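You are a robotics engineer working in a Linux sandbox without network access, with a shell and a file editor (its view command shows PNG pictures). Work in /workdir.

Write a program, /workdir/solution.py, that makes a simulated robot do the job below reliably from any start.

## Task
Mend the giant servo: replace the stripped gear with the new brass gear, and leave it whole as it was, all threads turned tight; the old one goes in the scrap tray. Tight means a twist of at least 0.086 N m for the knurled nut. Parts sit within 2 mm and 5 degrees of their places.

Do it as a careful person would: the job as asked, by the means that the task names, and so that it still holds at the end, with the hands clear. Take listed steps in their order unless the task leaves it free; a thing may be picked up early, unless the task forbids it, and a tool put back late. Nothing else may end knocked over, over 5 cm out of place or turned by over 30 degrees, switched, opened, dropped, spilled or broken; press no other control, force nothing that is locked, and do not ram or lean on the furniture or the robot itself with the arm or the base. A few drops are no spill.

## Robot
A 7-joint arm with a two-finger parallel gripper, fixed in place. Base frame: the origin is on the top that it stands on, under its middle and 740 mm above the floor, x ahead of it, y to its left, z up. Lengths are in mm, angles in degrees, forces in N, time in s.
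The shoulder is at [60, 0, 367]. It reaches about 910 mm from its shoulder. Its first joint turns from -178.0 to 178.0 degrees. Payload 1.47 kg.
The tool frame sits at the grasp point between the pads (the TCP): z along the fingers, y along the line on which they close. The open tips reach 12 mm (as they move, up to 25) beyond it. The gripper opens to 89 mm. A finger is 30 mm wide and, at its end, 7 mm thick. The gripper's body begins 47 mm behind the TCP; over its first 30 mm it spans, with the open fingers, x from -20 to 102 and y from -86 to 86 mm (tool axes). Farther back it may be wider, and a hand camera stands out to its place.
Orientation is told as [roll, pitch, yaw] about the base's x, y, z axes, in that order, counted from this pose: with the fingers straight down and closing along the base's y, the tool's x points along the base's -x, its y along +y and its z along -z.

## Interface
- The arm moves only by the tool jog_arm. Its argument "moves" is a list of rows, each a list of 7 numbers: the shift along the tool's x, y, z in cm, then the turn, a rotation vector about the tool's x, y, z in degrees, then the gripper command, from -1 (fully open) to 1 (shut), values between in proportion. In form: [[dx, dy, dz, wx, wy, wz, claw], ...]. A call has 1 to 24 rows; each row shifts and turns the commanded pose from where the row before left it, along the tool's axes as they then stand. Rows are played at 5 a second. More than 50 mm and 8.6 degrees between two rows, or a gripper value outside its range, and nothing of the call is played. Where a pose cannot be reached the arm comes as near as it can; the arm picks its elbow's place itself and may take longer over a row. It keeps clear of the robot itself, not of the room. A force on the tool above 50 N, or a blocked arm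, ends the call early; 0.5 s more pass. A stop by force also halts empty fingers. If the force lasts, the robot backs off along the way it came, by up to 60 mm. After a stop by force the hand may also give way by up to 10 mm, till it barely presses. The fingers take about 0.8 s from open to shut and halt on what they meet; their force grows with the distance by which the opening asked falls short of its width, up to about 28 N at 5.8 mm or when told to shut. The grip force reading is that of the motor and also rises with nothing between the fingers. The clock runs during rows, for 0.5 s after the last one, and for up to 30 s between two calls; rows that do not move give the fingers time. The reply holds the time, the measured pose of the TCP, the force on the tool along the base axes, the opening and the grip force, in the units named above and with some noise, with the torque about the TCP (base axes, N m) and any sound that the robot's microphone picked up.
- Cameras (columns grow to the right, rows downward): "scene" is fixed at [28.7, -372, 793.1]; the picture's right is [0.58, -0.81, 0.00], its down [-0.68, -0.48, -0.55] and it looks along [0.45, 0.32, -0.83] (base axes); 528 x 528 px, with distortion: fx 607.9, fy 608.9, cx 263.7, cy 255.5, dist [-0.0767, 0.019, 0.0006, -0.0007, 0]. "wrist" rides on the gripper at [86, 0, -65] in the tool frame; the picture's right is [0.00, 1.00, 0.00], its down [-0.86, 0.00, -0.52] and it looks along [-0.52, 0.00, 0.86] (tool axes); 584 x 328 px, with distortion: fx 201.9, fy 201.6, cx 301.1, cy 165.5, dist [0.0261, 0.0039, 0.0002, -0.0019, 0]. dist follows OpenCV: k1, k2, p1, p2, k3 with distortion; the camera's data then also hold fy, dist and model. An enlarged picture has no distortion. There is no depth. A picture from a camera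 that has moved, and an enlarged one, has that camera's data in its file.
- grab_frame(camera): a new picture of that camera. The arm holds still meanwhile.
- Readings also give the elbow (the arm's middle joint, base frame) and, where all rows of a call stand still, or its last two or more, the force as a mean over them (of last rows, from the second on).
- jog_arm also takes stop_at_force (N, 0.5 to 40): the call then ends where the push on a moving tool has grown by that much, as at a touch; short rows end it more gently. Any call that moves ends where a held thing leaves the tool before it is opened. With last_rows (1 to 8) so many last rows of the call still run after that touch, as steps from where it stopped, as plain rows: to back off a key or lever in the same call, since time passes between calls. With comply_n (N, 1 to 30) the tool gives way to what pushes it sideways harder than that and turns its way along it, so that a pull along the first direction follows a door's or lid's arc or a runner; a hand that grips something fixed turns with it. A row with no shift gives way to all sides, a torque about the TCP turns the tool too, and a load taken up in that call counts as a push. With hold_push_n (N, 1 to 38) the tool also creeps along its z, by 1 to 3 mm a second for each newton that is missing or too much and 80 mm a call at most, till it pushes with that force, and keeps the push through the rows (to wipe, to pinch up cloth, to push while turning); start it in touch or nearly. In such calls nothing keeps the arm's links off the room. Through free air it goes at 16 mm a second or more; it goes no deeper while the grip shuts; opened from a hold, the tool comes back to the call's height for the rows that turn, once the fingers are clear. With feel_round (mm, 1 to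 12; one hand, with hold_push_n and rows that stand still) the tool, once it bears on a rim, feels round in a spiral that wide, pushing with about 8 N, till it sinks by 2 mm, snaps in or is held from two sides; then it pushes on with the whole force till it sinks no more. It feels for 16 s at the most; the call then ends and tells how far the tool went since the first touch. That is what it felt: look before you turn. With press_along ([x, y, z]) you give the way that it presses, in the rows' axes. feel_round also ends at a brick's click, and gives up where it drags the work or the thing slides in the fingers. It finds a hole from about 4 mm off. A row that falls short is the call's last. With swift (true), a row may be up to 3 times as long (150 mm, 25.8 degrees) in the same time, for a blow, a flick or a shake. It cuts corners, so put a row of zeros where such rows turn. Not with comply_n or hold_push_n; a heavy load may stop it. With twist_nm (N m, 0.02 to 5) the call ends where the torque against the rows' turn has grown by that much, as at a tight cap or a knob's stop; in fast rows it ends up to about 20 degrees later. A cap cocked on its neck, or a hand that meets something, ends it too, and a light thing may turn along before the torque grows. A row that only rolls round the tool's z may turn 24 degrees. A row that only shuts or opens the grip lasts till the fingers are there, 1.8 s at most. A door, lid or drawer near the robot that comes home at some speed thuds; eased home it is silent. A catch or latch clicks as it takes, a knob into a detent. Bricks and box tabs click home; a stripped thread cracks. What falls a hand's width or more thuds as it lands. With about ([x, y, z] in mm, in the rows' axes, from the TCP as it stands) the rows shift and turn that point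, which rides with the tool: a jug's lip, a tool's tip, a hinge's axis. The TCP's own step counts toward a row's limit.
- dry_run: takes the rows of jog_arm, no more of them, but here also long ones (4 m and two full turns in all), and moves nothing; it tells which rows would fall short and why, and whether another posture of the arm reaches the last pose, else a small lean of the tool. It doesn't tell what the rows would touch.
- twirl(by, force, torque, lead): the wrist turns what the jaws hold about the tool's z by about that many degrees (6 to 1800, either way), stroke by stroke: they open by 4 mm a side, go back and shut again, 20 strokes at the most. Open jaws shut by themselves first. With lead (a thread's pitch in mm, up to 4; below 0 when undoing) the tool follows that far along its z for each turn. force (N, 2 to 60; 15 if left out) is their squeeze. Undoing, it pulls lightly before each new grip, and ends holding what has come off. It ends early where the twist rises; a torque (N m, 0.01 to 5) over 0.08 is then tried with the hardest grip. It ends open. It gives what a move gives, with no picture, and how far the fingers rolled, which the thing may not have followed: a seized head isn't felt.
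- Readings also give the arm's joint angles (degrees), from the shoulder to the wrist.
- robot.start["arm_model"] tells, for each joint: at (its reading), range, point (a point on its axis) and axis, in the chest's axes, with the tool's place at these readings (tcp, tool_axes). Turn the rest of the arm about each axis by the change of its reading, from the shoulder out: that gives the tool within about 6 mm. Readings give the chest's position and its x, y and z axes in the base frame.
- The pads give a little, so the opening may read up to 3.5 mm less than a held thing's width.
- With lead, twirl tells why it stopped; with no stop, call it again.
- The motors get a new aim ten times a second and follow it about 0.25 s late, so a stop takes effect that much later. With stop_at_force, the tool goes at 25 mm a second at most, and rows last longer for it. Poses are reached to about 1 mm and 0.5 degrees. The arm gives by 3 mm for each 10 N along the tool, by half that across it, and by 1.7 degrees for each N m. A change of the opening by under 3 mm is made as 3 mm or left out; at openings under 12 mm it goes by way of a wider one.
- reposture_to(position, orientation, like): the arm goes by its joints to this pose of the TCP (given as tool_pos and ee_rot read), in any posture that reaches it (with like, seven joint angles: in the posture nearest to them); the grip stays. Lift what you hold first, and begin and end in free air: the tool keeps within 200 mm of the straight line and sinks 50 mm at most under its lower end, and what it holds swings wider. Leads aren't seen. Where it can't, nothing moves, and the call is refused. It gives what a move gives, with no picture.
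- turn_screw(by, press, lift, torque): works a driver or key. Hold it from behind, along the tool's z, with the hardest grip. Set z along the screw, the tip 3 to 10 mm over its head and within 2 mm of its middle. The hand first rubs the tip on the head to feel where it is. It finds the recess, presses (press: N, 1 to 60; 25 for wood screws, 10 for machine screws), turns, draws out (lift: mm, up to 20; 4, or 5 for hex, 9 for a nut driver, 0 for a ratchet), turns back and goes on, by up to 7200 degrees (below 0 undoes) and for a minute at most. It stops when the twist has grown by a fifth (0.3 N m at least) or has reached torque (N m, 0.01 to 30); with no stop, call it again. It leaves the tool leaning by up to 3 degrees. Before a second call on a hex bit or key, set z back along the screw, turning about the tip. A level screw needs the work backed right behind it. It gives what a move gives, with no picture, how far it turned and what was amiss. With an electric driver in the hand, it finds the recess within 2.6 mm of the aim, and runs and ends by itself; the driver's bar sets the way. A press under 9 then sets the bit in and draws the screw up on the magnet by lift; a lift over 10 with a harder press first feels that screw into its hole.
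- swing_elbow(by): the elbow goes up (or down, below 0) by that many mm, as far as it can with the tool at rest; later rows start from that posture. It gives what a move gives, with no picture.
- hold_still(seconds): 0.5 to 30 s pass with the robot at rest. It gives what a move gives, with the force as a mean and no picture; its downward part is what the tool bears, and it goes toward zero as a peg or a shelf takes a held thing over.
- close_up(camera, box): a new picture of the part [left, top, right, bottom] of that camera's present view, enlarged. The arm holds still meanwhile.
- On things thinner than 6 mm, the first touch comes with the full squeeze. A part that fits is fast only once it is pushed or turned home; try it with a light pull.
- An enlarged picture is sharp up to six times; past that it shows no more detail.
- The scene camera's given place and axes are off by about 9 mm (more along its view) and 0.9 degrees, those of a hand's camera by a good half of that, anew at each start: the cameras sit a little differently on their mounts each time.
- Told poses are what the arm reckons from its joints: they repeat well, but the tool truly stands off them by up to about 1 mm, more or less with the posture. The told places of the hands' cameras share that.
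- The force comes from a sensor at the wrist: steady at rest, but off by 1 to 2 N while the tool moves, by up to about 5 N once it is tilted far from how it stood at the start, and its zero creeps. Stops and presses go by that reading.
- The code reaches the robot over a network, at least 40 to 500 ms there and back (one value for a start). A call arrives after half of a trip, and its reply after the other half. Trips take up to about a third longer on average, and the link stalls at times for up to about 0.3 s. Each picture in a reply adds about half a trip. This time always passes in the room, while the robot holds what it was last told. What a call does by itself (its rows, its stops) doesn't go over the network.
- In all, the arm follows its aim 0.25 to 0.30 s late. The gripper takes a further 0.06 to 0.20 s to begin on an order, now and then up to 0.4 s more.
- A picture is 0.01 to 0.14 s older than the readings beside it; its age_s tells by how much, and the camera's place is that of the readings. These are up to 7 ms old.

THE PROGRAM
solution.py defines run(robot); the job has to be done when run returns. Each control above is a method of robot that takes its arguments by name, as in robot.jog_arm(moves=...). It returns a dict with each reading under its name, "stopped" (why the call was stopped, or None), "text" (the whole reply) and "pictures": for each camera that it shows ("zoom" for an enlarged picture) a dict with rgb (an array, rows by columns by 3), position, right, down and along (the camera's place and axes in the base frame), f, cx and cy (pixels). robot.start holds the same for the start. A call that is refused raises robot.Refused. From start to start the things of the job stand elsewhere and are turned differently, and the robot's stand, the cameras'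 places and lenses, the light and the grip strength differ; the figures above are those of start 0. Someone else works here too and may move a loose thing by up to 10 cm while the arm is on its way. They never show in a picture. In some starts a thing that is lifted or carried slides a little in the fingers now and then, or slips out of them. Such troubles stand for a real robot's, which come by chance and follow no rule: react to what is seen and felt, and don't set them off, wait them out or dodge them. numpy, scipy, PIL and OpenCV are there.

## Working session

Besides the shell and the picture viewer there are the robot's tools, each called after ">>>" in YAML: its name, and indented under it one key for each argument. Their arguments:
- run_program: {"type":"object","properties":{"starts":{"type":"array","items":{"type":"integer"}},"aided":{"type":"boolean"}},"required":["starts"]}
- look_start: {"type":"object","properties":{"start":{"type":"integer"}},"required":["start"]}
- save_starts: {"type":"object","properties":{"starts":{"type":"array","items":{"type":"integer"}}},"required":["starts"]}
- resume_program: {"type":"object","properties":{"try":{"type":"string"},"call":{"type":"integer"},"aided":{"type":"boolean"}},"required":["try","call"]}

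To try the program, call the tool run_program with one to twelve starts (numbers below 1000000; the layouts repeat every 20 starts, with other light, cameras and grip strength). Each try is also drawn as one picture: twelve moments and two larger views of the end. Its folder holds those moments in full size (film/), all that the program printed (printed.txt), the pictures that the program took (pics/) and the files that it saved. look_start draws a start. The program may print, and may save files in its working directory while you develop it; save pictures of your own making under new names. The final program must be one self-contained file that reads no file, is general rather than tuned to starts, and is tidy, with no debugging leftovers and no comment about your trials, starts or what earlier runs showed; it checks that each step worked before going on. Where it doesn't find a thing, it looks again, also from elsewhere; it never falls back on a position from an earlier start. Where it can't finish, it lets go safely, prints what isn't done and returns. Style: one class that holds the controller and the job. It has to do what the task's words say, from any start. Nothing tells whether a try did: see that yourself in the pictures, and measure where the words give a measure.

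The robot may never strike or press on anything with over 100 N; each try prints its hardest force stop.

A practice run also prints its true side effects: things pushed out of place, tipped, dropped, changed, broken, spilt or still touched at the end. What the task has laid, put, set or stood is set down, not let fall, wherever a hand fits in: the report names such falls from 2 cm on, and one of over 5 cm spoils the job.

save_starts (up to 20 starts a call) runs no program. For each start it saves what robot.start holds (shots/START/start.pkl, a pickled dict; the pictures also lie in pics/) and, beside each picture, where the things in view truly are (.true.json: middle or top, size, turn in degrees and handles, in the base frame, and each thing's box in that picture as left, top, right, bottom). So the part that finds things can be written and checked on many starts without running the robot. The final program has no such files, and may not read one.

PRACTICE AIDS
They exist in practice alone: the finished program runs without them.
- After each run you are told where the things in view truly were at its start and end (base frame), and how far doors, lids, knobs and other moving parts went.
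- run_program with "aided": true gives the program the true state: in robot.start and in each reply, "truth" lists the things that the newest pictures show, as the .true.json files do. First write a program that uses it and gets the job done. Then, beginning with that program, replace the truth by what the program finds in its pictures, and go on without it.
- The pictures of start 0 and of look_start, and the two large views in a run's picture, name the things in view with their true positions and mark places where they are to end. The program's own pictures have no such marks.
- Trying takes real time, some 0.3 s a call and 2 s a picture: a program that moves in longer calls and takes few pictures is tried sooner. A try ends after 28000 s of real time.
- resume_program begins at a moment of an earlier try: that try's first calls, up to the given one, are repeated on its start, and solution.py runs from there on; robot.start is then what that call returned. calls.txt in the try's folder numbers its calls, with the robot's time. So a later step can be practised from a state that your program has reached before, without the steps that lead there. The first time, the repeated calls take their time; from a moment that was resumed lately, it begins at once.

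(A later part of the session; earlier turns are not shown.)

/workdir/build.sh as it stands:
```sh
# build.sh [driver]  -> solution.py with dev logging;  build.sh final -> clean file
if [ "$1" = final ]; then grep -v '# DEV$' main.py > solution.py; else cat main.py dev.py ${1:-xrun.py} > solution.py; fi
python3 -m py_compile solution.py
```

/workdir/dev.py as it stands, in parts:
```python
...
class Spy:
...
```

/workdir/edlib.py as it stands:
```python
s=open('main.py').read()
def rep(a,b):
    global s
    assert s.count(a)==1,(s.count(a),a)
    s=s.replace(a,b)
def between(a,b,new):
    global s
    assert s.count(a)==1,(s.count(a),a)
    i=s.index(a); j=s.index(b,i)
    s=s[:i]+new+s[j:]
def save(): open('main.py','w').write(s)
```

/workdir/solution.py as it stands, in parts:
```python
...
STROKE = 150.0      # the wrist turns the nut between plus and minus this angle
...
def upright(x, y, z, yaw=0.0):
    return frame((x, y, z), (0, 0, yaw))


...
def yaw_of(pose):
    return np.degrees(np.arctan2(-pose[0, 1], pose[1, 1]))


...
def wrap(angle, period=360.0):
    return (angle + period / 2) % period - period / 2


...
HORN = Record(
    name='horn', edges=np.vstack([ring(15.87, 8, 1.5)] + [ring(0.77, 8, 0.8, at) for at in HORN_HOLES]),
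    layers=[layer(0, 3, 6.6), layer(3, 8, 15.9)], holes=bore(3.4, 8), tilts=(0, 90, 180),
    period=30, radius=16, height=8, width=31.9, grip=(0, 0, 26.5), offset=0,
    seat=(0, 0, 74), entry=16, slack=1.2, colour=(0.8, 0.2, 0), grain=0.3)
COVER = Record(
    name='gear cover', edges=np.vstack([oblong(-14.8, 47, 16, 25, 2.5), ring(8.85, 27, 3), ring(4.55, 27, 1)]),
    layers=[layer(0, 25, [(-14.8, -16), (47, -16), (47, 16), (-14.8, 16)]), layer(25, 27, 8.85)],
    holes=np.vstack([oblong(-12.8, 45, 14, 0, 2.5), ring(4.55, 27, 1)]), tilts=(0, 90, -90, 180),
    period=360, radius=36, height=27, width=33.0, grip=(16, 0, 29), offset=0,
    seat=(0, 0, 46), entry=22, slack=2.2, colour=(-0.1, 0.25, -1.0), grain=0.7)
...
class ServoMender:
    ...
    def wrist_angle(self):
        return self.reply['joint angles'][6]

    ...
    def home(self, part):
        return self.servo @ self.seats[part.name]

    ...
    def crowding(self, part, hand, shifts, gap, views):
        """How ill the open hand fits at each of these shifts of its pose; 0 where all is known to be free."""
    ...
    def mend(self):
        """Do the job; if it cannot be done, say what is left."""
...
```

```bash
cd /workdir && sed -n 720,1080p main.py
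```

```text
        self.servo = upright(*post, 0, yaw_of(housing))
        note('servo', self.servo, _)  # DEV
        tab, _ = locate(near, TAB, self.servo @ tab, 3)
        self.tab = inv(self.servo) @ tab
        note('tab', self.tab, _)  # DEV
        self.seats[HORN.name] = inv(self.servo) @ self.poses[HORN.name]
        self.poses = {part.name: self.home(part) for part in PARTS if part is not BRASS}

    def read_survey(self):
        """Take the table's colour, the tray, the pin board and a guess at the brass gear from the wide views."""
        for view in self.survey:
            view.pose = view.told @ self.correction
        around = apply(self.servo, circle([70, 95, 120], 36))
        colours = np.vstack([sample(view.light, project(view, around)) for view in self.survey])
        self.table = np.median(colours[colours[:, 1] > np.percentile(colours[:, 1], 40)], 0)
        for view in self.survey:
            self.note_stands(view)
        spots = sorted((spot for view in self.survey for spot in self.spots(view, BRASS)), key=lambda spot: -spot[0])
        note('table', self.table, 'brass spots', *[np.array([s, *p]) for s, p in spots[:6]])  # DEV
        if spots:
            self.poses[BRASS.name] = upright(*spots[0][1], 0)

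    def get_bearings(self):
        """Find the servo, survey the table round it and calibrate the camera."""
        self.rise_to(max(HIGH, self.tool[2, 3]))
        first = self.find_servo()
        self.survey = []
        for wrist in np.copysign(1, self.wrist_angle()) * np.array([120, -120, 0]):
            self.roll(wrist - self.wrist_angle())
            self.survey.append(self.wide())
        self.measure_horn([(*first, 0.6)])
        self.measure_servo()
        self.read_survey()
        return True

    def resight(self):
        """Renew the servo's place by its landmark, since the arm's reckoning shifts with its posture."""
        tab = self.servo @ self.tab
        seen, score = locate(self.zoom(tab[:3, 3], 22), TAB, tab, 2.5)
        note('resight', (seen - tab)[:2, 3], score)  # DEV
        if score > SURE:
            self.servo = seen @ inv(self.tab)

    def home(self, part):
        return self.servo @ self.seats[part.name]

    def remember(self, part, pose):
        """Note where a loose part is, whichever way up."""
        self.poses[part.name] = upright(*apply(pose, waist(part))[:2], 0, yaw_of(pose)) @ frame((-part.grip[0], 0, 0))

    def neighbours(self, part):
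        """The other loose parts, each with the pose of its middle."""
        return [(other, self.poses[other.name] @ frame((other.grip[0], 0, 0))) for other in PARTS
                if other is not part and other.name in self.poses and self.poses[other.name][2, 3] < 20]

    # ---------------------------------------------------------------------------- the table

    def against_table(self, view):
        """Each pixel's red and blue tint and brightness, less the table's."""
        if 'colour' not in view.fields:
            light = cv2.GaussianBlur(view.light, (0, 0), 0.8) - self.table
            view.fields['colour'] = np.dstack([tint(light), light[..., 1]]).astype(np.float32)
        return view.fields['colour']

    def bare(self, view):
        """1 where a view shows the bare table."""
        if 'bare' not in view.fields:
            colour = self.against_table(view)
            mask = (abs(colour[..., :2]) < (0.08, 0.11)).all(2) & (colour[..., 2] > -1.0)
            mask = cv2.morphologyEx(mask.astype(np.float32), cv2.MORPH_CLOSE, disc(1))
            view.fields['bare'] = cv2.morphologyEx(mask, cv2.MORPH_OPEN, disc(2))
        return view.fields['bare']

    def ground(self, view):
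        """1 where a view shows the table, the tray or the pin board."""
        colour = self.against_table(view)
        return np.maximum(self.bare(view), tinted(colour, TRAY) | tinted(colour, BOARD))

    def low(self, view):
        """1 where a view shows what the gripper's body clears: the ground, the servo's plate or the dark floor."""
        if 'low' not in view.fields:
            places, dark = footprints(view), self.against_table(view)[..., 2] < -1
            floor = dark & ~finger_zone(view) & (norm(places[..., :2], axis=2) > 300)
            view.fields['low'] = np.maximum(self.ground(view), floor | inside(self.servo, PLATE_BOX, places, 15))
        return view.fields['low']

    def unseen(self, views, points, mask):
        """The share of each row of points that none of the views shows against this mask of theirs."""
        return 1 - np.max([sample(mask(view), project(view, points)) for view in views], 0).mean(-1)

    def top_view(self, view, image, z):
        """An image of a view laid out on the height z, 1.5 mm to the pixel, and each pixel's place."""
        steps = spread(450, 1.5)
        places = (self.servo[:3, 3] + grid(steps, steps, [z])).reshape(len(steps), len(steps), 3)
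        return sample(image, project(view, places)), places

    def note_stands(self, view):
        """Know the tray and the pin board by colour and size where a view shows them whole; gives those it shows."""
        shown = {}
        for thing in (TRAY, BOARD):
            colour, places = self.top_view(view, self.against_table(view), thing.level)
            mask = cv2.morphologyEx(tinted(colour, thing).astype(np.uint8), cv2.MORPH_OPEN, disc(2))
            for contour in cv2.findContours(mask, cv2.RETR_EXTERNAL, cv2.CHAIN_APPROX_SIMPLE)[0]:
                centre, size, yaw = cv2.minAreaRect(places[contour[:, 0, 1], contour[:, 0, 0], :2].astype(np.float32))
                if max(abs(np.sort(size)[::-1] - thing.size)) < 16:
                    shown[thing.name] = (thing, upright(*centre, 0, yaw + 90 * (size[0] < size[1])))
        note('stands', *[value for name, (_, pose) in shown.items() for value in (name, pose)])  # DEV
        self.stands.update(shown)
        return shown

    def level_at(self, x, y):
        """The height of what a part at this place lies on."""
        for thing, pose in self.stands.values():
            if (abs(apply(inv(pose), (x, y, 0))[:2]) < np.divide(thing.size, 2)).all():
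                return thing.floor
        return PLATE_BOX[1][2] * inside(self.servo, PLATE_BOX, (x, y, 0))

    def spots(self, view, part, before=()):
        """Patches of a part's colour and size in a wide view, as (promise, place); new ones count double."""
        colour = self.against_table(view)
        like = likeness(colour, part) * ~(finger_zone(view) & (colour[..., 2] < -0.8))
        was_free = np.max([sample(self.ground(old), project(old, footprints(view))) for old in before] or 1, 0)
        both, places = self.top_view(view, np.dstack([like * was_free, like / 2]).astype(np.float32), 0.7 * part.height)
        like = cv2.morphologyEx(both, cv2.MORPH_TOPHAT, disc(part.width * 0.75)).max(2)
        like = cv2.GaussianBlur(cv2.morphologyEx(like, cv2.MORPH_OPEN, disc(part.width / 7)), (0, 0), part.width / 8)
        peaks = (like == cv2.dilate(like, disc(12))) & (like > 0.15)
        around = circle(part.radius + 25, 24)
        found = []
        for place, strength in zip(places[peaks], like[peaks]):
            below = place * [1, 1, 0] + around
            ground, low = (self.unseen(self.survey, below, mask) for mask in (self.ground, self.low))
            if norm(place[:2]) < REACH and ground < 0.65 and low < 0.3:
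                room = 1.4 - self.unseen([view], place + around, self.ground)
                found.append((strength * room * self.vacancy(part, place), place[:2]))
        return [spot for spot in found if spot[0] > 0]

    def vacancy(self, part, place):
        """How well a part could lie at a place: not within the servo, and hardly where another part was seen."""
        if inside(self.servo, SERVO_BOXES[1], place):
            return 0.0
        taken = any(norm(place[:2] - pose[:2, 3]) < other.width / 2 + 3 for other, pose in self.neighbours(part))
        return 0.4 if taken else 1.0

    def crowding(self, part, hand, shifts, gap, views):
        """How ill the open hand fits at each of these shifts of its pose; 0 where all is known to be free."""
        fingers, body, wrist = (apply(hand, points) + shifts[:, None] for points in hand_points(gap))
        leaning = tilt_of(hand) < 150
        points = np.concatenate([fingers, body, wrist] if leaning else [fingers, body], 1)
        boxes = [(self.servo, box) for box in SERVO_BOXES]
        boxes += [(pose, box) for thing, pose in self.stands.values() for box in thing.boxes]
        for other, pose in self.neighbours(part):
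            half = np.array([other.radius, other.width / 2, 0])
            boxes.append((pose, (-half, half + [0, 0, other.height + self.level_at(*pose[:2, 3])])))
        hits = sum(inside(pose, box, points, 1.0).sum(1) for pose, box in boxes)
        cost = np.sqrt(hits) + 2 * self.unseen(views, fingers, self.bare)
        cost += 5 * self.unseen(self.survey + views, body, self.low)
        return cost + 5 * self.unseen(self.survey, wrist, self.low) if leaning else cost

    def look_over(self, x, y, ahead=0.0, used=()):
        """Bring the hand over a place, or ahead of it so that the camera is, at a yaw with room and not yet used."""
        yaws = yaw_of(self.tool) + np.array([0, 45, -45, 90, -90, 135, -135, 180])
        hands = [roomy(hand_at(x, y, CRUISE, yaw) @ frame((-ahead, 0, 0))) for yaw in yaws]
        costs = [2 * self.unseen(self.survey, apply(hand, hand_points(0)[1]), self.low) + 0.02 * k
                 + 0.4 * sum(max(0, 1 - abs(wrap(yaw_of(hand) - yaw)) / 100) for yaw in used)
                 for k, hand in enumerate(hands)]
        self.travel(hands[np.argmin(costs)])

    # ------------------------------------------------------------------------ finding parts

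    def guesses(self, part):
        """Where a part was last seen; then what wide views from several places suggest; then the servo's plate."""
        home = self.home(part)
        last = self.poses.get(part.name)
        if last is not None:
            if not self.on_servo(part, last) and norm((last - home)[:2, 3]) < 30:
                yield home
            yield last
        last = (home if last is None else last)[:2, 3]
        to_origin, tried = frame((-part.grip[0], 0, 0)), []
        for place, turn in ((last, 0), (last, 180), *((home[:2, 3], turn) for turn in (90, -90, 180, 0))):
            self.rise_to(HIGH)
            self.move(hand_at(*place, HIGH, self.work_yaw() + turn) @ frame((-40, 0, 0)))
            view = self.wide()
            self.note_stands(view)
            spots = self.spots(view, part, self.survey)
            spots.sort(key=lambda spot: -spot[0] / np.hypot(180, norm(spot[1] - last)))
            note('spots', *[np.array([s, *p]) for s, p in spots[:6]])  # DEV
            for spot in [spot for _, spot in spots if all(norm(spot - other) > 10 for other in tried)][:3]:
                tried.append(spot)
                yield upright(*spot, 0) @ to_origin
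        plate = np.vstack([grid(spread(54, 27) + 16, [-28, 28], [0]), grid([-44, 76], [0], [0])])
        for place in apply(self.servo, plate):
            yield upright(*place) @ to_origin

    def on_servo(self, part, pose):
        return norm(pose[:2, 3] - self.home(part)[:2, 3]) < 5 and pose[2, 3] > part.seat[2] - 3

    def glance(self, part):
        """The pose of a part on its pin or post, as one view shows it; None if it does not."""
        home = self.home(part)
        view = self.zoom(apply(home, (*part.grip[:2], 0.7 * part.height)), part.radius + 7)
        pose, score = locate(view, part, home, 0.6, np.arange(-1, 9, 0.4), 3 if part is COVER else 180)
        note('on servo', part.name, pose, score, 'rel', inv(home) @ pose)  # DEV
        return pose if score > LIKELY else None

    def see_on_servo(self, part):
        """The pose of a part on its pin or post, seen from up to three sides; None if it is not there."""
        hand, pose = self.tool, self.glance(part)
        for turn in (50, -50):
            if pose is None:
                self.move(hand @ upright(0, 0, 0, turn))
                pose = self.glance(part)
                self.move(hand)
        return pose

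    def credit(self, part, pose, views):
        """From 0 to 1: whether a part could lie in this pose, and whether the views show its colour there."""
        middle = waist(part)
        core = apply(pose, middle + circle(0.3 * part.width, 18))
        colour = max(likeness(sample(self.against_table(view), project(view, core)), part).mean() for view in views)
        note('colour', colour)  # DEV
        return np.clip(colour / 0.3, 0, 1) * self.vacancy(part, apply(pose, middle))

    def stood(self, part, sightings):
        """The pose of an upright part from sightings of it."""
        x, y, z = crossing(sightings, (0, 0, part.height)) - (0, 0, part.height)
        level = self.level_at(x, y)
        note('stood', np.array([x, y, z]), level, len(sightings))  # DEV
        return upright(x, y, level if abs(z - level) < 3.5 else max(z, 0), yaw_of(sightings[0][1]))

    def examine(self, part, guess):
        """How a loose part lies near a guess, and the match: seen from two sides if plainly upright, else three."""
        middle, levels, views, yaws = apply(guess, waist(part)), (0, TRAY.floor, BOARD.floor), [], []

        def look():
            self.look_over(*middle[:2], used=yaws)
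            yaws.append(yaw_of(self.tool))
            views.append(self.zoom(middle, part.radius + 14))
            return views[-1]

        standing, score = locate(look(), part, guess, 36 if part is COVER else 13, (0, 7))
        pose, fit = lie_of(views, part, middle[:2], levels)
        note('examine', part.name, standing, score, 'lie', pose, fit)  # DEV
        if score < SURE and fit * self.credit(part, pose, views) < FAINT - 0.05:
            return pose, 0
        middle = apply(standing if score > SURE else pose, waist(part))
        if score * self.credit(part, standing, views) > SURE + 0.15 and tilt_of(pose) < 5:
            again, confirmed = locate(look(), part, standing, 7, swing=6)
            if confirmed > SURE:
                return self.stood(part, list(zip(views, (standing, again)))), score
        while len(views) < 3:
            look()
        pose, score = lie_of(views, part, middle[:2], levels)
        note('examine3', part.name, pose, apply(pose, waist(part)), score, np.array(yaws))  # DEV
        if tilt_of(pose) < 5:
            found = sorted(((view, *locate(view, part, pose, 3)) for view in views), key=lambda entry: -entry[2])
            score = found[0][2] - (SURE - LIKELY)
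            pose = self.stood(part, [found[0][:2]] + [entry[:2] for entry in found[1:] if entry[2] > LIKELY])
        return pose, score * self.credit(part, pose, views)

    def find(self, part):
        """The pose of a part, with the hand left over it."""
        self.set_jaws(part.width + 12)
        self.straighten()
        best, lead = None, FAINT
        for guess in self.guesses(part):
            if self.on_servo(part, guess):
                x, y, z = apply(guess, (part.grip[0], 0, part.height + 35))
                self.travel(hand_at(x, y, max(CRUISE - 12, z), self.work_yaw()))
                self.resight()
                pose = self.see_on_servo(part)
                if pose is not None:
                    self.poses[part.name] = self.home(part)
                    return pose
                continue
            pose, score = self.examine(part, guess)
            score /= 1 + sum(norm(apply(pose, waist(part)) - at) < 6 for at, _ in self.blocked) / 8
            if score > lead:
                best, lead = pose, score
            if score > LIKELY:
                break
        else:
            if best is None:
                raise RuntimeError(f'the {part.name} was not found')
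            self.look_over(*apply(best, waist(part))[:2])
        self.remember(part, best)
        return best

    # ------------------------------------------------------------------------ moving parts

    def off_centre(self, part):
        """Where along the tool's x an upright part is best held."""
        return part.offset * hand_at(0, 0, 0, self.work_yaw())[:, 0] @ self.servo[:, 0]

    def plan_grasp(self, part, pose, view):
        """The hand's pose and opening with the most room round a loose part.

        A part that has fallen over is taken across its axis, so that leaning the hand can stand it up.
        One close to the robot is taken with the hand leaning away from it.
        """
        solid, middle, axis = apply(pose, hull(part)), apply(pose, waist(part)), pose[:3, 2]
        silhouette = cv2.convexHull(project(view, middle + 1.2 * (solid - middle)).astype(np.int32))
        cv2.fillConvexPoly(self.bare(view), silhouette, 1)
        heading = np.degrees(np.arctan2(pose[1, 0], pose[0, 0]))
        if tilt_of(pose) < 5:
            usual = heading + self.work_yaw() - yaw_of(self.home(part))
            period = 360 if part is HORN else part.period or 1
            lean, centred, depth = 0, self.off_centre(part), part.grip[2] - waist(part)[2]
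        else:
            usual, period = heading + 90, 1
            lean, centred, depth = (LEANS[0], 11, 19.5) if part is HORN and axis[2] < -0.9 else (0, -8, 19.5)
        failed = [yaw for at, yaw in self.blocked if norm(at - middle) < 6]
        turns, inward = np.arange(0, 360, 90 if part is COVER else 6), SHOULDER - middle[:2]
        if norm(inward) < ROOM + 50 * bool(failed):
            lean, centred, depth = np.clip((norm(inward) - ROOM) / 3 - 16, LEANS[0], -16), 8, 19.5
            turns = np.degrees(np.arctan2(inward[1], inward[0])) - usual + spread(24, 6)
        offsets, options = np.array([-11, -8, -4, 0, 4, 8, 11]), []
        for turn in turns:
            yaw = usual + turn
            hand = hand_at(*middle, yaw, lean) @ frame((0, 0, -depth))
            gap = 2 * abs(apply(inv(hand), solid)[:, 1]).max() + 12
            shifts = -np.outer(offsets, hand[:3, 0])
            tips = (apply(hand, [(-15, 0, FINGER_REACH), (15, 0, FINGER_REACH)]) + shifts[:, None])[..., 2].min(1)
            shifts[:, 2] += np.maximum(0, max(solid[:, 2].min(), self.level_at(*middle[:2])) + 1.8 - tips)
            toward, askew, _ = axis @ hand_at(0, 0, 0, yaw)[:3, :3]
            costs = (self.crowding(part, hand, shifts, gap, [view]) + abs(offsets - centred) / 12
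                     + 2 * np.sqrt(abs(askew)) + 1.3 * (toward < -0.1) + 1.5 * (part is COVER) * abs(np.sin(np.radians(turn)))
                     + abs(wrap(yaw - yaw_of(self.tool))) / 900 + abs(wrap(turn, period)) / 300
                     + sum(abs(wrap(yaw - other, 180)) < 25 for other in failed))
            options.append((costs.min(), frame(shifts[costs.argmin()]) @ hand, gap))
        _, hand, gap = min(options, key=lambda option: option[0])
        note('costs', np.array([[round(yaw_of(h)), round(c, 1)] for c, h, _ in options[::1 if part is COVER else 5]]).T)  # DEV
        note('plan', pose, 'hand', hand, 'middle in hand', apply(inv(hand), middle), 'gap', gap, 'cost', _)  # DEV
        return hand, gap

    def approach(self, part, pose):
        """Bring the open hand close over a loose part; gives the part's pose and the hand's pose for the grip."""
        view = self.wide()
        self.note_stands(view)
        hand, gap = self.plan_grasp(part, pose, view)
        self.set_jaws(gap)
        self.travel(raised(hand, apply(pose, hull(part))[:, 2].max() + 38 - hand[2, 3]))
        sight = np.linspace(apply(pose, waist(part)), (self.tool @ self.mount)[:3, 3], 30)
        if tilt_of(pose) > 5 or inside(self.servo, SERVO_BOXES[1], sight).any():
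            return pose, hand
        view = self.zoom(apply(pose, (part.grip[0], 0, 0.7 * part.height)), part.radius + 7)
        seen, score = locate(view, part, pose, 4, swing=6)
        note('near', seen, score)  # DEV
        if score < LIKELY:
            raise RuntimeError(f'the {part.name} is not where it was seen')
        return seen, frame(apply(seen, part.grip) - apply(pose, part.grip)) @ hand

    def pick(self, part, pose):
        """Grip a part that has been found, and lift it."""
        note('=== pick', part.name)  # DEV
        fitted = self.on_servo(part, pose)
        if fitted:
            height = part.seat[2] if pose[2, 3] < part.seat[2] + 3 else pose[2, 3] - 0.5
            pose = upright(*self.home(part)[:2, 3], height, yaw_of(pose))
            goal = hand_at(*apply(pose, part.grip), self.work_yaw()) @ frame((-self.off_centre(part), 0, 0))
            if part is OUTPUT or part is STRIPPED:
```

```bash
cd /workdir && sed -n 1080,1420p main.py
```

```text
            if part is OUTPUT or part is STRIPPED:
                self.seats[part.name] = upright(*part.seat, yaw_of(pose) - yaw_of(self.servo))
                self.seats[BRASS.name] = self.seats[STRIPPED.name]
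        else:
            pose, goal = self.approach(part, pose)
        reached = self.move(raised(goal, 6), 5, stop_at_force=4) and self.move(goal, 3, stop_at_force=4)
        if reached:
            self.grip(0)
        gap, span = self.reply['finger_gap'], np.ptp(apply(inv(goal) @ pose, hull(part))[:, 1])
        if not reached or gap < 5 or (tilt_of(pose) < 5 and abs(gap - span) > 3):
            self.blocked.append((apply(pose, waist(part)), yaw_of(goal)))
            if reached:
                self.let_go(part)
            self.withdraw()
            raise RuntimeError(f'the {part.name} could not be gripped')
        if fitted and part is NUT:
            pose = raised(self.home(NUT), self.unscrew(pose[2, 3] - part.seat[2]))
        self.part, self.held = part, inv(self.tool) @ pose
        self.held[1, 3] -= apply(self.held, waist(part))[1]
        self.rise_to(self.tool[2, 3] + (part.entry + 3 if fitted else 12), 6)
        self.withdraw()
        self.inspect(part)

    def askew(self):
        """Whether the held part is far from upright in the straight hand, or is the cover held by its ends."""
        return tilt_of(self.held) < 168 or (self.part is COVER and abs(self.held[1, 1]) < 0.7)

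    def inspect(self, part):
        """Measure how an upright part sits in the fingers."""
        if self.askew():
            return
        view = self.zoom(apply(self.tool @ self.held, (*part.grip[:2], 0.7 * part.height)), part.radius + 8)
        tool = view.told @ inv(self.mount)
        pose, score = locate(view, part, tool @ self.held, 7, swing=4 if part is COVER else 180)
        slid, better = refine(view, part, pose, range(6))
        note('in hand', part.name, 'was', self.held[:3, 3], 'now', (inv(tool) @ pose)[:3, 3], 'yaw', yaw_of(pose) - yaw_of(tool @ self.held), score, 'full', (inv(tool) @ slid)[:3, 3], turn_of(inv(tool) @ slid @ inv(inv(tool) @ pose)), better)  # DEV
        changed = norm((pose - tool @ self.held)[:2, 3]) > 1.5 or tilt_of(inv(pose) @ slid) > 1
        if changed and better > score + 0.12:
            pose, score = slid, better
        if score > SURE:
            self.held = inv(tool) @ pose

    def set_down(self, part, hand, level, lean=0.0):
        """Lower the held part until it stands on this level, and let go."""
        self.travel(hand)
        if norm((self.tool - hand)[:2, 3]) > 12:
            self.blocked.append((hand[:3, 3], yaw_of(hand)))
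            raise RuntimeError(f'the place for the {part.name} is out of reach')
        self.inspect(part)
        self.lean_to(lean)
        lowest = apply(self.tool, np.vstack([apply(self.held, hull(part)), hand_points(0)[0]]))[:, 2].min()
        landing = self.tool[2, 3] + level - lowest
        if self.rise_to(landing + 6, 5, stop_at_force=4):
            self.rise_to(landing - 8, 1.6, stop_at_force=2.5)
        note('set down', self.tool @ self.held, 'lean', lean, 'landing', landing, self.reply['joint angles'])  # DEV
        if self.tool[2, 3] > landing + 10:
            self.blocked.append((hand[:3, 3], yaw_of(hand)))
            self.withdraw()
            raise RuntimeError(f'something was in the way of the {part.name}')
        self.remember(part, self.tool @ self.held)
        self.let_go(part)
        self.withdraw()

    def let_go(self, part):
        self.part = None
        self.grip(max(part.width, self.reply['finger_gap']) + 12)

    def free_spot(self, part, lean, views):
        """The best hand pose for laying a part down, as far as these views show, and what speaks against it."""
        places = apply(self.servo, grid(spread(180, 12) + 16, spread(180, 12), [part.grip[2]]))
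        reach = part.radius + 22 + abs(lean) / 5
        patch = circle(np.linspace(0, 1, 5), 24)
        ground = places[:, None] * [1, 1, 0]
        faults = 20 * self.unseen(views, ground + reach * patch, self.bare)
        faults += abs(norm(places[:, :2], axis=1) - 490) > 155
        for other, pose in self.neighbours(part):
            faults += norm(places[:, :2] - pose[:2, 3], axis=1) < reach + other.radius + 10
        faults += sum(norm(places[:, :2] - at[:2], axis=1) < 30 for at, _ in self.blocked)
        liking = sum(norm(places[:, :2] - pose[:2, 3], axis=1) for pose in (self.servo, self.tool)) / 800
        liking += self.unseen(self.survey, ground + 70 * patch, self.bare)
        liking += 3 * self.unseen(self.survey, ground + 150 * patch, self.ground)
        sideways = bearing_of(self.servo) + np.array([-100, -80, -60, 60, 80, 100])
        gap, options = self.reply['finger_gap'] + 12, []
        for yaw in sideways if lean > 30 else self.work_yaw() + np.array([0, 90, -90]):
            hands = [hand_at(0, 0, 0, yaw, lean)] + [hand_at(0, 0, 0, yaw + 180)] * int(lean < 0)
            fault = faults + sum(self.crowding(part, hand, places, gap, views) for hand in hands)
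            best = np.argmin(fault + liking)
            options.append((fault[best] + liking[best] + abs(wrap(yaw - self.work_yaw())) / 400, fault[best],
                            hand_at(*places[best, :2], CRUISE, yaw)))
        _, fault, hand = min(options, key=lambda option: option[0])
        note('spot', hand, fault)  # DEV
        return hand, fault

    def park(self, part):
        """Lay the held part on a free patch of the table, which is looked at first, as near upright as may be."""
        toward, _, along = self.held[:3, 2]
        lean = np.clip(wrap(np.degrees(np.arctan2(toward, -along)) - 20) + 20, *LEANS) * self.askew()
        hand, _ = self.free_spot(part, lean, self.survey)
        for _ in range(3):
            self.travel(hand @ frame((-40, 0, 0)))
            hand, fault = self.free_spot(part, lean, [self.wide()])
            if fault < 0.5 + abs(lean) / 100:
                break
        self.set_down(part, hand, 0, lean)

    def take_off(self, part):
        """Take a part off the servo and lay it aside."""
        if self.part is None:
            self.pick(part, self.find(part))
        self.park(part)
        return True

    def find_tray(self):
        """The tray's pose, seen from right over it, and that view."""
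        for turn in (None, 0, 90, -90, 180):
            if turn is not None:
                self.rise_to(HIGH)
                self.move(hand_at(*self.servo[:2, 3], HIGH, self.work_yaw() + turn))
            self.note_stands(self.wide())
            yaws = []
            while TRAY.name in self.stands and len(yaws) < 2:
                self.look_over(*self.stands[TRAY.name][1][:2, 3], 40, yaws)
                view = self.wide()
                if TRAY.name in self.note_stands(view):
                    return self.stands[TRAY.name][1], view
                yaws.append(yaw_of(self.tool))
        raise RuntimeError('the scrap tray was not found')

    def scrap(self, part):
        """Set a part down in the tray; true once it is seen to lie there."""
        if self.part is None:
            pose = self.find(part)
            if not self.on_servo(part, pose):
                middle = apply(pose, waist(part))
                view = self.zoom(middle, part.radius + 14)
                colour = sample(self.against_table(view), project(view, middle + circle(part.radius + 5, 36)))
                note('green', tinted(colour, TRAY).mean())  # DEV
                if tinted(colour, TRAY).mean() > 0.6:
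                    return True
            self.pick(part, pose)
        tray, view = self.find_tray()
        places, options = apply(tray, grid([0, -22, 22], [0], [TRAY.floor + part.grip[2]])), []
        for turn in range(-180, 180, 15):
            yaw = yaw_of(self.tool) + turn
            costs = self.crowding(part, hand_at(0, 0, 0, yaw), places, part.width + 12, [view]) + [0, 0.5, 0.5]
            costs += abs(turn) / 900 + sum(norm(places[:, :2] - at[:2], axis=1) < 10 for at, _ in self.blocked)
            options.append((costs.min(), hand_at(*places[costs.argmin(), :2], CRUISE, yaw)))
        self.set_down(part, min(options, key=lambda option: option[0])[1], TRAY.floor)
        return False

    # ------------------------------------------------------------------------------ fitting

    def fitting_pose(self, part):
        """The tool pose that puts the held part in its place, with the hand as near its usual yaw as may be."""
        home = self.home(part)
        spare = wrap(self.work_yaw() - yaw_of(home @ inv(self.held)))
        if part is HORN:
            spare = spare - np.clip(spare, -110, 110)
        turn = part.period * round(spare / part.period) if 0 < part.period < 360 else spare * (part.period == 0)
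        return home @ upright(0, 0, THREAD_START * (part is NUT), turn) @ inv(self.held)

    def lower_onto(self, part, aside):
        """Lower the held part onto its pin or post, feeling for it where it catches; true once it is down.

        A part that has slid in the fingers is down before the hand is, so one that seems stuck is looked at.
        """
        goal = frame((*aside, 0)) @ self.fitting_pose(part)
        entry = part.entry - THREAD_START * (part is NUT)
        for lift in (5, 3, 2, 1.5, 1):
            if not self.move(raised(goal, entry + lift), 5, stop_at_force=4):
                break
            self.rest()
            if lift < 3 and norm((self.tool - goal)[:2, 3]) < 0.4:
                break
        note('aim', (self.tool - goal)[:3, 3], 'yaw', yaw_of(self.tool) - yaw_of(goal))  # DEV
        for attempt in range(4):
            self.rise_to(goal[2, 3] - 2, 1.8, stop_at_force=5 if attempt else 3)
            left, slack = self.tool[2, 3] - goal[2, 3], part.slack + 0.3 * attempt
            note('down', (self.tool - goal)[:3, 3])  # DEV
            if left > entry + 3 or norm((self.tool - goal)[:2, 3]) > 3:
                break
            seen = self.glance(part) if attempt and left > slack else None
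            if left < slack or (seen is not None and (seen - goal @ self.held)[2, 3] < slack):
                return True
            self.jog([np.zeros(6)] * 8, hold_push_n=5, feel_round=2 + attempt)
        return False

    def mount_part(self, part):
        """Bring the held part down to its seat, aiming a little aside if it does not go; true once it is down."""
        for aside in polar(np.array([0, 0, 1.3, 1.3, 1.3]), np.arange(5) * 120):
            if self.askew():
                break
            self.travel(raised(self.fitting_pose(part), 108 - part.seat[2] - THREAD_START * (part is NUT)))
            self.resight()
            self.inspect(part)
            if not self.askew() and self.lower_onto(part, aside):
                return True
            self.rise_to(self.tool[2, 3] + 20, 6)
        return False

    def fit(self, part):
        """Put a part in its place on the servo; true once it is seen to sit there."""
        if self.part is None:
            self.pick(part, self.find(part))
        if not self.mount_part(part):
            self.park(part)
            return False
        self.part, self.poses[part.name] = None, self.home(part)
        if part is NUT:
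            self.tighten()
        self.let_go(part)
        self.rise_to(max(CRUISE - 12, part.seat[2] + part.height + 35))
        pose = self.see_on_servo(part)
        if part is COVER and pose is not None and pose[2, 3] < part.seat[2] + 4.5:
            self.press_cover()
        elif pose is None or pose[2, 3] > part.seat[2] + 2.5:
            raise RuntimeError(f'the {part.name} is not seated')
        return True

    def press_cover(self):
        """Press on the cover's top, with a fingertip on each side of its boss, until it snaps home."""
        self.set_jaws(21)
        above = hand_at(*apply(self.servo, (18, 0, 72 + FINGER_REACH + 6)), self.work_yaw())
        self.move(raised(above, 22))
        self.move(above, 5, stop_at_force=4)
        self.rise_to(above[2, 3] - 12, 1.5, stop_at_force=3)
        for force in (14, 22, 30, 34):
            if not self.latched:
                self.jog([np.zeros(6)] * 8, hold_push_n=force, comply_n=2)
        self.jog([np.zeros(6)] * 8, hold_push_n=2, comply_n=1)
        self.rise_to(self.tool[2, 3] + 4, 2)
        self.grip(COVER.width + 12)
        self.rise_to(CRUISE - 12)
        if not self.latched:
            raise RuntimeError('the gear cover did not snap home')

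    # ------------------------------------------------------------------------------ the nut

    def regrip(self, wrist, lift):
        """Take the nut anew, with the wrist at this angle, where it stands so far over its seat."""
        self.grip(NUT.width + 9)
        self.roll(wrist - self.wrist_angle())
        self.move(hand_at(*self.servo[:2, 3], NUT.seat[2] + NUT.grip[2] + lift, yaw_of(self.tool)))
        self.grip(0)

    def comes_free(self):
        """Whether a light pull lifts the nut; if not, the hand goes back down."""
        height = self.tool[2, 3]
        if self.rise_to(height + 6, 1.2, stop_at_force=4) or self.tool[2, 3] > height + 2:
            return True
        self.rise_to(height)
        return False

    def unscrew(self, lift):
        """Undo the gripped nut, which stands so far over its seat, and draw it off; gives its new lift."""
        for _ in range(14):
            height = self.tool[2, 3]
            if lift > THREAD_START - 0.8 and self.comes_free():
                return THREAD_START + self.tool[2, 3] - height
            if self.wrist_angle() < -60:
                self.regrip(STROKE, lift)
            turn = self.wrist_angle() + STROKE
            self.roll(-turn)
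            lift = min(THREAD_START, lift + PITCH * turn / 360)
        self.let_go(NUT)
        raise RuntimeError('the nut did not come off')

    def tighten(self):
        """Screw the gripped nut down, then wring it until the jaws slip, and measure the twist."""
        lift = THREAD_START
        if norm(self.held[:2, 3]) > 1.5:
            self.regrip(-STROKE, lift)
        for _ in range(14):
            turn = STROKE - self.wrist_angle()
            if not self.roll(turn, 20, twist_nm=0.07):
                self.regrip(-70, lift)
                idle, twists = self.reply['wrist_torque'][2], []
                for _ in range(14):
                    self.roll(9, 5)
                    twists.append(self.reply['wrist_torque'][2] - max(0, idle))
                note('twists', np.array(twists), idle)  # DEV
                if sorted(twists)[-2] > 1.25 * TIGHT:
                    return
            else:
                lift = max(0, lift - PITCH * turn / 360)
            self.regrip(-STROKE, lift)
        self.let_go(NUT)
        raise RuntimeError('the nut did not come tight')

    # ------------------------------------------------------------------------------ the job

    def persist(self, step):
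        """Repeat a step until its checks pass."""
        deadline = self.reply['time'] + PATIENCE
        for _ in range(TRIES):
            try:
                if step():
                    return
            except (RuntimeError, self.robot.Refused) as setback:
                note('SETBACK', setback)  # DEV
                print(f'Setback: {setback}.')
            if self.reply['time'] > deadline:
                break
        raise RuntimeError('a step failed again and again')

    def stand_clear(self):
        """Lay down whatever is held and raise the hand."""
        for _ in range(TRIES):
            if self.part is not None:
                with suppress(RuntimeError, self.robot.Refused):
                    self.park(self.part)
        self.rise_to(max(CRUISE + 60, self.tool[2, 3]))

    def mend(self):
        """Do the job; if it cannot be done, say what is left."""
        steps = [('find the servo', self.get_bearings)]
        steps += [(f'take off the {part.name}', partial(self.take_off, part)) for part in (NUT, HORN, COVER, OUTPUT)]
        steps += [('put the stripped gear in the scrap tray', partial(self.scrap, STRIPPED))]
        steps += [(f'fit the {part.name}', partial(self.fit, part)) for part in (BRASS, OUTPUT, COVER, HORN, NUT)]
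        steps += [('see that the stripped gear is in the scrap tray', partial(self.scrap, STRIPPED)),
                  ('leave the gear cover latched', lambda: self.latched)]
        try:
            while steps:
                self.persist(steps[0][1])
                steps.pop(0)
            print('The servo is mended.')
        except RuntimeError as failure:
            note('GAVE UP', failure)  # DEV
            print(f'Stopped: {failure}. Not done: {", ".join(text for text, _ in steps)}.')
        self.stand_clear()


def run(robot):
    ServoMender(robot).mend()
```

```bash
cd /workdir && cat hy.py; ls; ls tries 2>/dev/null | tail -30; cat ok.py
```

```text
import re,glob,sys
for f in sorted(glob.glob('runs/0[3-9]*/log.txt')):
    if f[5:8]<sys.argv[1]: continue
    ys=[];first=None;pre=None
    for l in open(f):
        m=re.match(r'\s+T round servo horn \[.*\] (\S+)',l)
        if m: ys.append(float(m[1]))
        if l.startswith('=== pick horn') and pre is None: pre=ys[-1]
    if pre is not None:
        w=lambda a:(a+180)%360-180
        if abs(w(pre-ys[0]))>2 or abs(w(ys[-1]-ys[0]))>3: print(f[5:-8],'dragged',w(pre-ys[0]),'end',w(ys[-1]-ys[0]))
__pycache__
brief.py
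build.sh
cov.py
crop.png
crop.py
d1.py
d2.py
dev.py
e1.py
e2.py
e3.py
e4.py
e5.py
e6.py
edit1.py
edit10.py
edit11.py
edit2.py
edit3.py
edit4.py
edit5.py
edit6.py
edit7.py
edit8.py
edit9.py
edlib.py
falls.py
g1.py
g2.py
hy.py
ik.py
inh.py
last.sh
lg.sh
lib0.py
logs.py
main.py
main_v1.py
main_v2.py
main_v3.py
main_v4.py
main_v5.py
main_v6.py
main_v7.py
main_v8.py
main_v9.py
mont.py
my
n1.py
ok.py
ov.py
p1.py
pics
post.py
r1.py
r2.py
r3.py
r4.py
r5.py
r6.py
r7.py
r8.py
rel.py
runs
shots
show.py
slips.py
snd.py
solution.py
start0
t1.py
t10.py
t11.py
t12.py
t13.py
t14.py
t15.py
t16.py
t17.py
t18.py
t19.py
t2.py
t20.py
t21.py
t22.py
t3.py
t4.py
t5.py
t6.py
t7.py
t8.py
t9.py
tools.py
v.sh
v0.py
vis.py
x1.py
xrun.py
yawtrack.py
import sys,glob,re
for d in sorted(glob.glob(f'runs/{sys.argv[1]}_*')):
    t=open(d+'/printed.txt').read()
    print(d[5:], '|'.join(l.replace('Setback: ','') for l in t.strip().split('\n'))[:400])
```

```bash
cd /workdir && python3 hy.py 030; ls runs/045_start129; cat runs/045_start129/printed.txt; grep -n . runs/045_start129/calls.txt | sed -n 320,360p | cut -c1-260
```

```text
032_start73 dragged 0.0 end 30.0
032_start77 dragged 0.0 end 78.0
032_start82 dragged 0.0 end -60.0
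033_start86 dragged -42.0 end -42.0
034_start22 dragged 0.0 end 90.0
034_start91 dragged 0.0 end 4.0
035_start26 dragged -5.0 end 1.0
035_start33 dragged -93.0 end -91.0
035_start34 dragged 0.0 end 30.0
038_start54 dragged 0.0 end -31.0
038_start91 dragged 0.0 end -30.0
calls.txt
film
film.png
pics
printed.txt
solution.py
The servo is mended.
320:320 521.2 s jog_arm
321:321 522.6 s jog_arm
322:322 522.8 s close_up
323:323 524.5 s jog_arm
324:324 524.6 s close_up
325:325 524.9 s close_up
326:326 526.2 s jog_arm
327:327 527.4 s hold_still
328:328 528.2 s jog_arm
329:329 529.3 s hold_still
330:330 530.2 s jog_arm
331:331 531.3 s hold_still
332:332 532.2 s jog_arm
333:333 533.3 s hold_still
334:334 535.0 s jog_arm
335:335 537.5 s jog_arm
336:336 538.5 s jog_arm
337:337 541.8 s jog_arm
338:338 542.6 s jog_arm
339:339 543.8 s jog_arm
340:340 548.7 s jog_arm
341:341 549.9 s jog_arm
342:342 553.2 s jog_arm
343:343 554.0 s jog_arm
344:344 555.3 s jog_arm
345:345 559.7 s jog_arm
346:346 561.0 s jog_arm
347:347 564.2 s jog_arm
348:348 565.0 s jog_arm
349:349 566.3 s jog_arm
350:350 570.7 s jog_arm
351:351 572.7 s jog_arm
352:352 575.9 s jog_arm
353:353 576.8 s jog_arm
354:354 578.0 s jog_arm
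355:355 581.7 s jog_arm
356:356 582.7 s jog_arm
357:357 586.0 s jog_arm
358:358 586.8 s jog_arm
359:359 588.0 s jog_arm
360:360 592.9 s jog_arm
```

```bash
cd /workdir; cat yawtrack.py; cat dev.py
```

```text
import json,sys,glob,numpy as np,cv2
from PIL import Image
g={}; exec(open('/workdir/main.py').read(),g)
globals().update({k:v for k,v in g.items() if not k.startswith('__')})
run=sys.argv[1]; x,y=map(float,sys.argv[2].split(','))
fs=sorted(glob.glob(f'runs/{run}/pics/*_zoom.json'), key=lambda f:int(f.split('/')[-1].split('_')[0]))
for f in fs[:8]+fs[-24:]:
    d=json.load(open(f)); d['rgb']=np.array(Image.open(f[:-4]+'png').convert('RGB'))
    v=new_view(d,np.eye(4))
    red=(tint(v.light)[...,0]>0.55)&(tint(v.light)[...,1]>-0.35)
    if red.mean()<0.02: print(f[-13:],'-'); continue
    c=np.argwhere(red).mean(0)[::-1]
    best=max((locate(v,HORN,upright(*on_level(v,c,z+8)[:2],z),7) for z in (0,6,-6,74,68,80,108,102,114)),key=lambda e:e[1])
    print(f[-13:],np.round(best[0][:3,3]),round(yaw_of(best[0]),1),round(best[1],2))


import time as _time
_T0 = _time.time()
def _fmt(a):
    if isinstance(a, np.ndarray) and a.shape == (4, 4):
        return '[%.2f %.2f %.2f | %.1f t%.1f]' % (*a[:3, 3], yaw_of(a), tilt_of(a))
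    if isinstance(a, np.ndarray):
        return str(np.round(a, 2).tolist())
    if isinstance(a, (float, np.floating)):
        return '%.3f' % a
    return str(a)
def note(*a):
    with open('log.txt', 'a') as f:
        print(*map(_fmt, a), file=f)
class Spy:
    def __init__(s, r):
        s._r = r; s.start = r.start; s.Refused = r.Refused; s.n = 0; s.truth = {}; s.see(r.start)
    def see(s, r):
        for t in r.get('truth') or []:
            if 'centre' in t:
                k = (t['centre'], t['yaw'], t['tilt'])
                if s.truth.get(t['name'], {}).get('k') != k:
                    note('        T', t['name'], *k)
                s.truth[t['name']] = dict(t, k=k)
    def __getattr__(s, name):
        def call(**kw):
            r = getattr(s._r, name)(**kw); s.n += 1
            if 'tool_pos' in r and name not in ('grab_frame',):
                ex = {k: v for k, v in r.items() if k in ('heard', 'the tool went since the first touch', 'fingers rolled')}
                o = {k: v for k, v in kw.items() if k != 'moves'}
                note('    #%d' % s.n, r['time'], name[:3], len(kw.get('moves', ())), o or '', r['tool_pos'], r['ee_rot'], 'F', r.get('mean force', r['wrist_force']), 'Tz', r['wrist_torque'][2],
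                     'gap', r['finger_gap'], r['finger_force'], 'J7', r['joint angles'][6], 'E', r['elbow'][2], ex or '', (r['stopped'] or '')[:110], 'SHORT' if 'short' in r['text'] else '')
            else:
                note('    #%d' % s.n, name, kw.get('camera', ''), 'real %.0f' % (_time.time() - _T0), r['text'][:300] if name == 'dry_run' else '')
            s.see(r)
            return r
        return call
```

```bash
cd /workdir && cat xrun.py && cat > e7.py <<'EOF'
from edlib import *
rep("""            costs = (self.crowding(part, hand, shifts, gap, [view]) + abs(offsets - centred) / 12
                     + 2 * np.sqrt(abs(askew)) + 1.3 * (toward < -0.1) + 1.5 * (part is COVER) * abs(np.sin(np.radians(turn)))
                     + abs(wrap(yaw - yaw_of(self.tool))) / 900 + abs(wrap(turn, period)) / 300
                     + sum(abs(wrap(yaw - other, 180)) < 25 for other in failed))
""","""            roll = wrap(yaw - yaw_of(self.tool))
            costs = (self.crowding(part, hand, shifts, gap, [view]) + abs(offsets - centred) / 12
                     + 2 * np.sqrt(abs(askew)) + 1.3 * (toward < -0.1)
                     + 1.5 * (part is COVER) * abs(np.sin(np.radians(turn))) + abs(wrap(turn, period)) / 300
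                     + abs(roll) / 900 + 0.5 * (abs(wrap(self.wrist_angle() - roll)) > STROKE)
                     + sum(abs(wrap(yaw - other, 180)) < 25 for other in failed))
""")
rep("""            raise RuntimeError(f'the {part.name} is not seated')
        return True
""","""            raise RuntimeError(f'the {part.name} is not seated')
        elif part is HORN and abs(wrap(yaw_of(inv(self.home(part)) @ pose), part.period)) > 3.5:
            raise RuntimeError('the horn does not point as it did')
        return True
""")
save()
EOF
python3 e7.py && cat > h1.py <<'EOF'

class Twisted(ServoMender):
    once = True
    def fitting_pose(self, part):
        pose = super().fitting_pose(part)
        if part is HORN and self.once:
            c = self.home(part)
            return c @ upright(0, 0, 0, 11) @ inv(c) @ pose
        return pose
    def let_go(self, part):
        if part is HORN and self.poses[part.name][2, 3] > 60:
            self.once = False
        super().let_go(part)
def run(robot):
    Twisted(Spy(robot)).mend()
EOF
bash build.sh h1.py && tail -22 solution.py
```

```text
def run(robot):
    ServoMender(Spy(robot)).mend()
                note('    #%d' % s.n, r['time'], name[:3], len(kw.get('moves', ())), o or '', r['tool_pos'], r['ee_rot'], 'F', r.get('mean force', r['wrist_force']), 'Tz', r['wrist_torque'][2],
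                     'gap', r['finger_gap'], r['finger_force'], 'J7', r['joint angles'][6], 'E', r['elbow'][2], ex or '', (r['stopped'] or '')[:110], 'SHORT' if 'short' in r['text'] else '')
            else:
                note('    #%d' % s.n, name, kw.get('camera', ''), 'real %.0f' % (_time.time() - _T0), r['text'][:300] if name == 'dry_run' else '')
            s.see(r)
            return r
        return call

class Twisted(ServoMender):
    once = True
    def fitting_pose(self, part):
        pose = super().fitting_pose(part)
        if part is HORN and self.once:
            c = self.home(part)
            return c @ upright(0, 0, 0, 11) @ inv(c) @ pose
        return pose
    def let_go(self, part):
        if part is HORN and self.poses[part.name][2, 3] > 60:
            self.once = False
        super().let_go(part)
def run(robot):
    Twisted(Spy(robot)).mend()
```

>>> run_program:
  starts: [129,111,5,14]
  aided: true

```text
start 129: the program ran to its end; ended at 742 s after 456 calls; force stops 0; side effects: none; picture: runs/046_start129/film.png
truly, at the start (base frame, mm): brass gear middle [475.0, -26.0, 8.0], turned 154.0 degrees; round servo horn middle [414.0, -152.0, 78.0], turned 0.0 degrees; gear cover middle [430.0, -152.0, 60.0], turned 0.0 degrees; knurled nut middle [414.0, -152.0, 87.0], turned 0.0 degrees; scrap tray top [430.0, 48.0, 4.0], turned 0.0 degrees; scrap tray middle [430.0, 48.0, 13.0], turned 0.0 degrees; leaflet middle [418.0, 221.0, 133.0], turned -3.0 degrees; small battery light middle [730.0, -132.0, 50.0], turned 98.0 degrees; pin board middle [220.0, -142.0, 9.0], turned 0.0 degrees
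truly, at the end (base frame, mm): round servo horn middle [414.0, -152.0, 78.0], turned 0.0 degrees; gear cover middle [430.0, -152.0, 60.0], turned 0.0 degrees; knurled nut middle [414.0, -152.0, 87.0], turned 79.0 degrees; stripped gear middle [424.0, 38.0, 12.0], turned -105.0 degrees; scrap tray top [430.0, 48.0, 4.0], turned 0.0 degrees; scrap tray middle [430.0, 48.0, 13.0], turned 0.0 degrees; leaflet middle [418.0, 221.0, 133.0], turned -3.0 degrees; pin board middle [220.0, -142.0, 9.0], turned 0.0 degrees; small battery light middle [730.0, -132.0, 50.0], turned 98.0 degrees
Setback: the output gear is not where it was seen.
Setback: the horn does not point as it did.
The servo is mended.

start 111: the program ran to its end; ended at 746 s after 475 calls; force stops 0; side effects: none; picture: runs/046_start111/film.png
truly, at the start (base frame, mm): brass gear middle [456.0, -125.0, 8.0], turned 158.0 degrees; round servo horn middle [414.0, -52.0, 78.0], turned 0.0 degrees; gear cover middle [430.0, -52.0, 60.0], turned 0.0 degrees; knurled nut middle [414.0, -52.0, 87.0], turned 0.0 degrees; scrap tray top [430.0, 148.0, 4.0], turned 0.0 degrees; scrap tray middle [430.0, 148.0, 13.0], turned 0.0 degrees; small battery light middle [730.0, -32.0, 50.0], turned 98.0 degrees; pin board middle [220.0, -42.0, 9.0], turned 0.0 degrees; leaflet middle [455.0, 333.0, 133.0], turned -1.0 degrees
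truly, at the end (base frame, mm): round servo horn middle [414.0, -52.0, 78.0], turned 0.0 degrees; gear cover middle [430.0, -52.0, 60.0], turned 0.0 degrees; knurled nut middle [414.0, -52.0, 87.0], turned -67.0 degrees; stripped gear middle [428.0, 142.0, 12.0], turned -90.0 degrees; scrap tray top [430.0, 148.0, 4.0], turned 0.0 degrees; scrap tray middle [430.0, 148.0, 13.0], turned 0.0 degrees; leaflet middle [455.0, 333.0, 133.0], turned -1.0 degrees; pin board middle [220.0, -42.0, 9.0], turned 0.0 degrees; small battery light middle [730.0, -32.0, 50.0], turned 98.0 degrees
Setback: the output gear slipped out of the fingers.
Setback: the horn does not point as it did.
The servo is mended.

start 5: the program ran to its end; ended at 686 s after 418 calls; force stops 0; side effects: none; picture: runs/046_start5/film.png
truly, at the start (base frame, mm): brass gear middle [495.0, -21.0, 8.0], turned -89.0 degrees; round servo horn middle [414.0, -102.0, 78.0], turned 0.0 degrees; gear cover middle [430.0, -102.0, 60.0], turned 0.0 degrees; knurled nut middle [414.0, -102.0, 87.0], turned 0.0 degrees; scrap tray top [430.0, 98.0, 4.0], turned 0.0 degrees; leaflet middle [417.0, 261.0, 133.0], turned -1.0 degrees; scrap tray middle [430.0, 98.0, 13.0], turned 0.0 degrees
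truly, at the end (base frame, mm): round servo horn middle [414.0, -102.0, 78.0], turned 0.0 degrees; gear cover middle [430.0, -102.0, 60.0], turned 0.0 degrees; knurled nut middle [414.0, -102.0, 87.0], turned -54.0 degrees; stripped gear middle [428.0, 89.0, 12.0], turned -90.0 degrees; scrap tray top [430.0, 98.0, 4.0], turned 0.0 degrees; scrap tray middle [430.0, 98.0, 13.0], turned 0.0 degrees; leaflet middle [417.0, 261.0, 133.0], turned -1.0 degrees; pin board middle [220.0, -92.0, 9.0], turned 0.0 degrees; small battery light middle [730.0, -82.0, 50.0], turned 98.0 degrees
Setback: the horn does not point as it did.
The servo is mended.

start 14: the program ran to its end; ended at 911 s after 512 calls; force stops 0; side effects: none; picture: runs/046_start14/film.png
truly, at the start (base frame, mm): brass gear middle [319.0, -353.0, 8.0], turned 177.0 degrees; round servo horn middle [468.0, -400.0, 78.0], turned -45.0 degrees; gear cover middle [480.0, -411.0, 60.0], turned -45.0 degrees; knurled nut middle [468.0, -400.0, 87.0], turned -45.0 degrees; scrap tray top [621.0, -270.0, 4.0], turned -45.0 degrees; pin board middle [338.0, -256.0, 9.0], turned -45.0 degrees
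truly, at the end (base frame, mm): round servo horn middle [468.0, -400.0, 78.0], turned -44.0 degrees; gear cover middle [480.0, -411.0, 60.0], turned -45.0 degrees; knurled nut middle [468.0, -400.0, 87.0], turned -98.0 degrees; stripped gear middle [613.0, -273.0, 12.0], turned -135.0 degrees; scrap tray top [621.0, -270.0, 4.0], turned -45.0 degrees; scrap tray middle [621.0, -270.0, 13.0], turned -45.0 degrees; leaflet middle [677.0, -103.0, 133.0], turned -45.0 degrees; pin board middle [338.0, -256.0, 9.0], turned -45.0 degrees; small battery light middle [706.0, -609.0, 50.0], turned 53.0 degrees
Setback: the knurled nut slipped out of the fingers.
Setback: the gear cover is not where it was seen.
Setback: the horn does not point as it did.
The servo is mended.
```

```bash
cd /workdir && cp main.py main_v10.py && bash build.sh final && awk 'length>120' solution.py; grep -n -i 'note(\|DEV\|truth\|open(' solution.py; python3 -m pyflakes solution.py 2>&1 | head
```

```text
python3.13: No module named pyflakes
```

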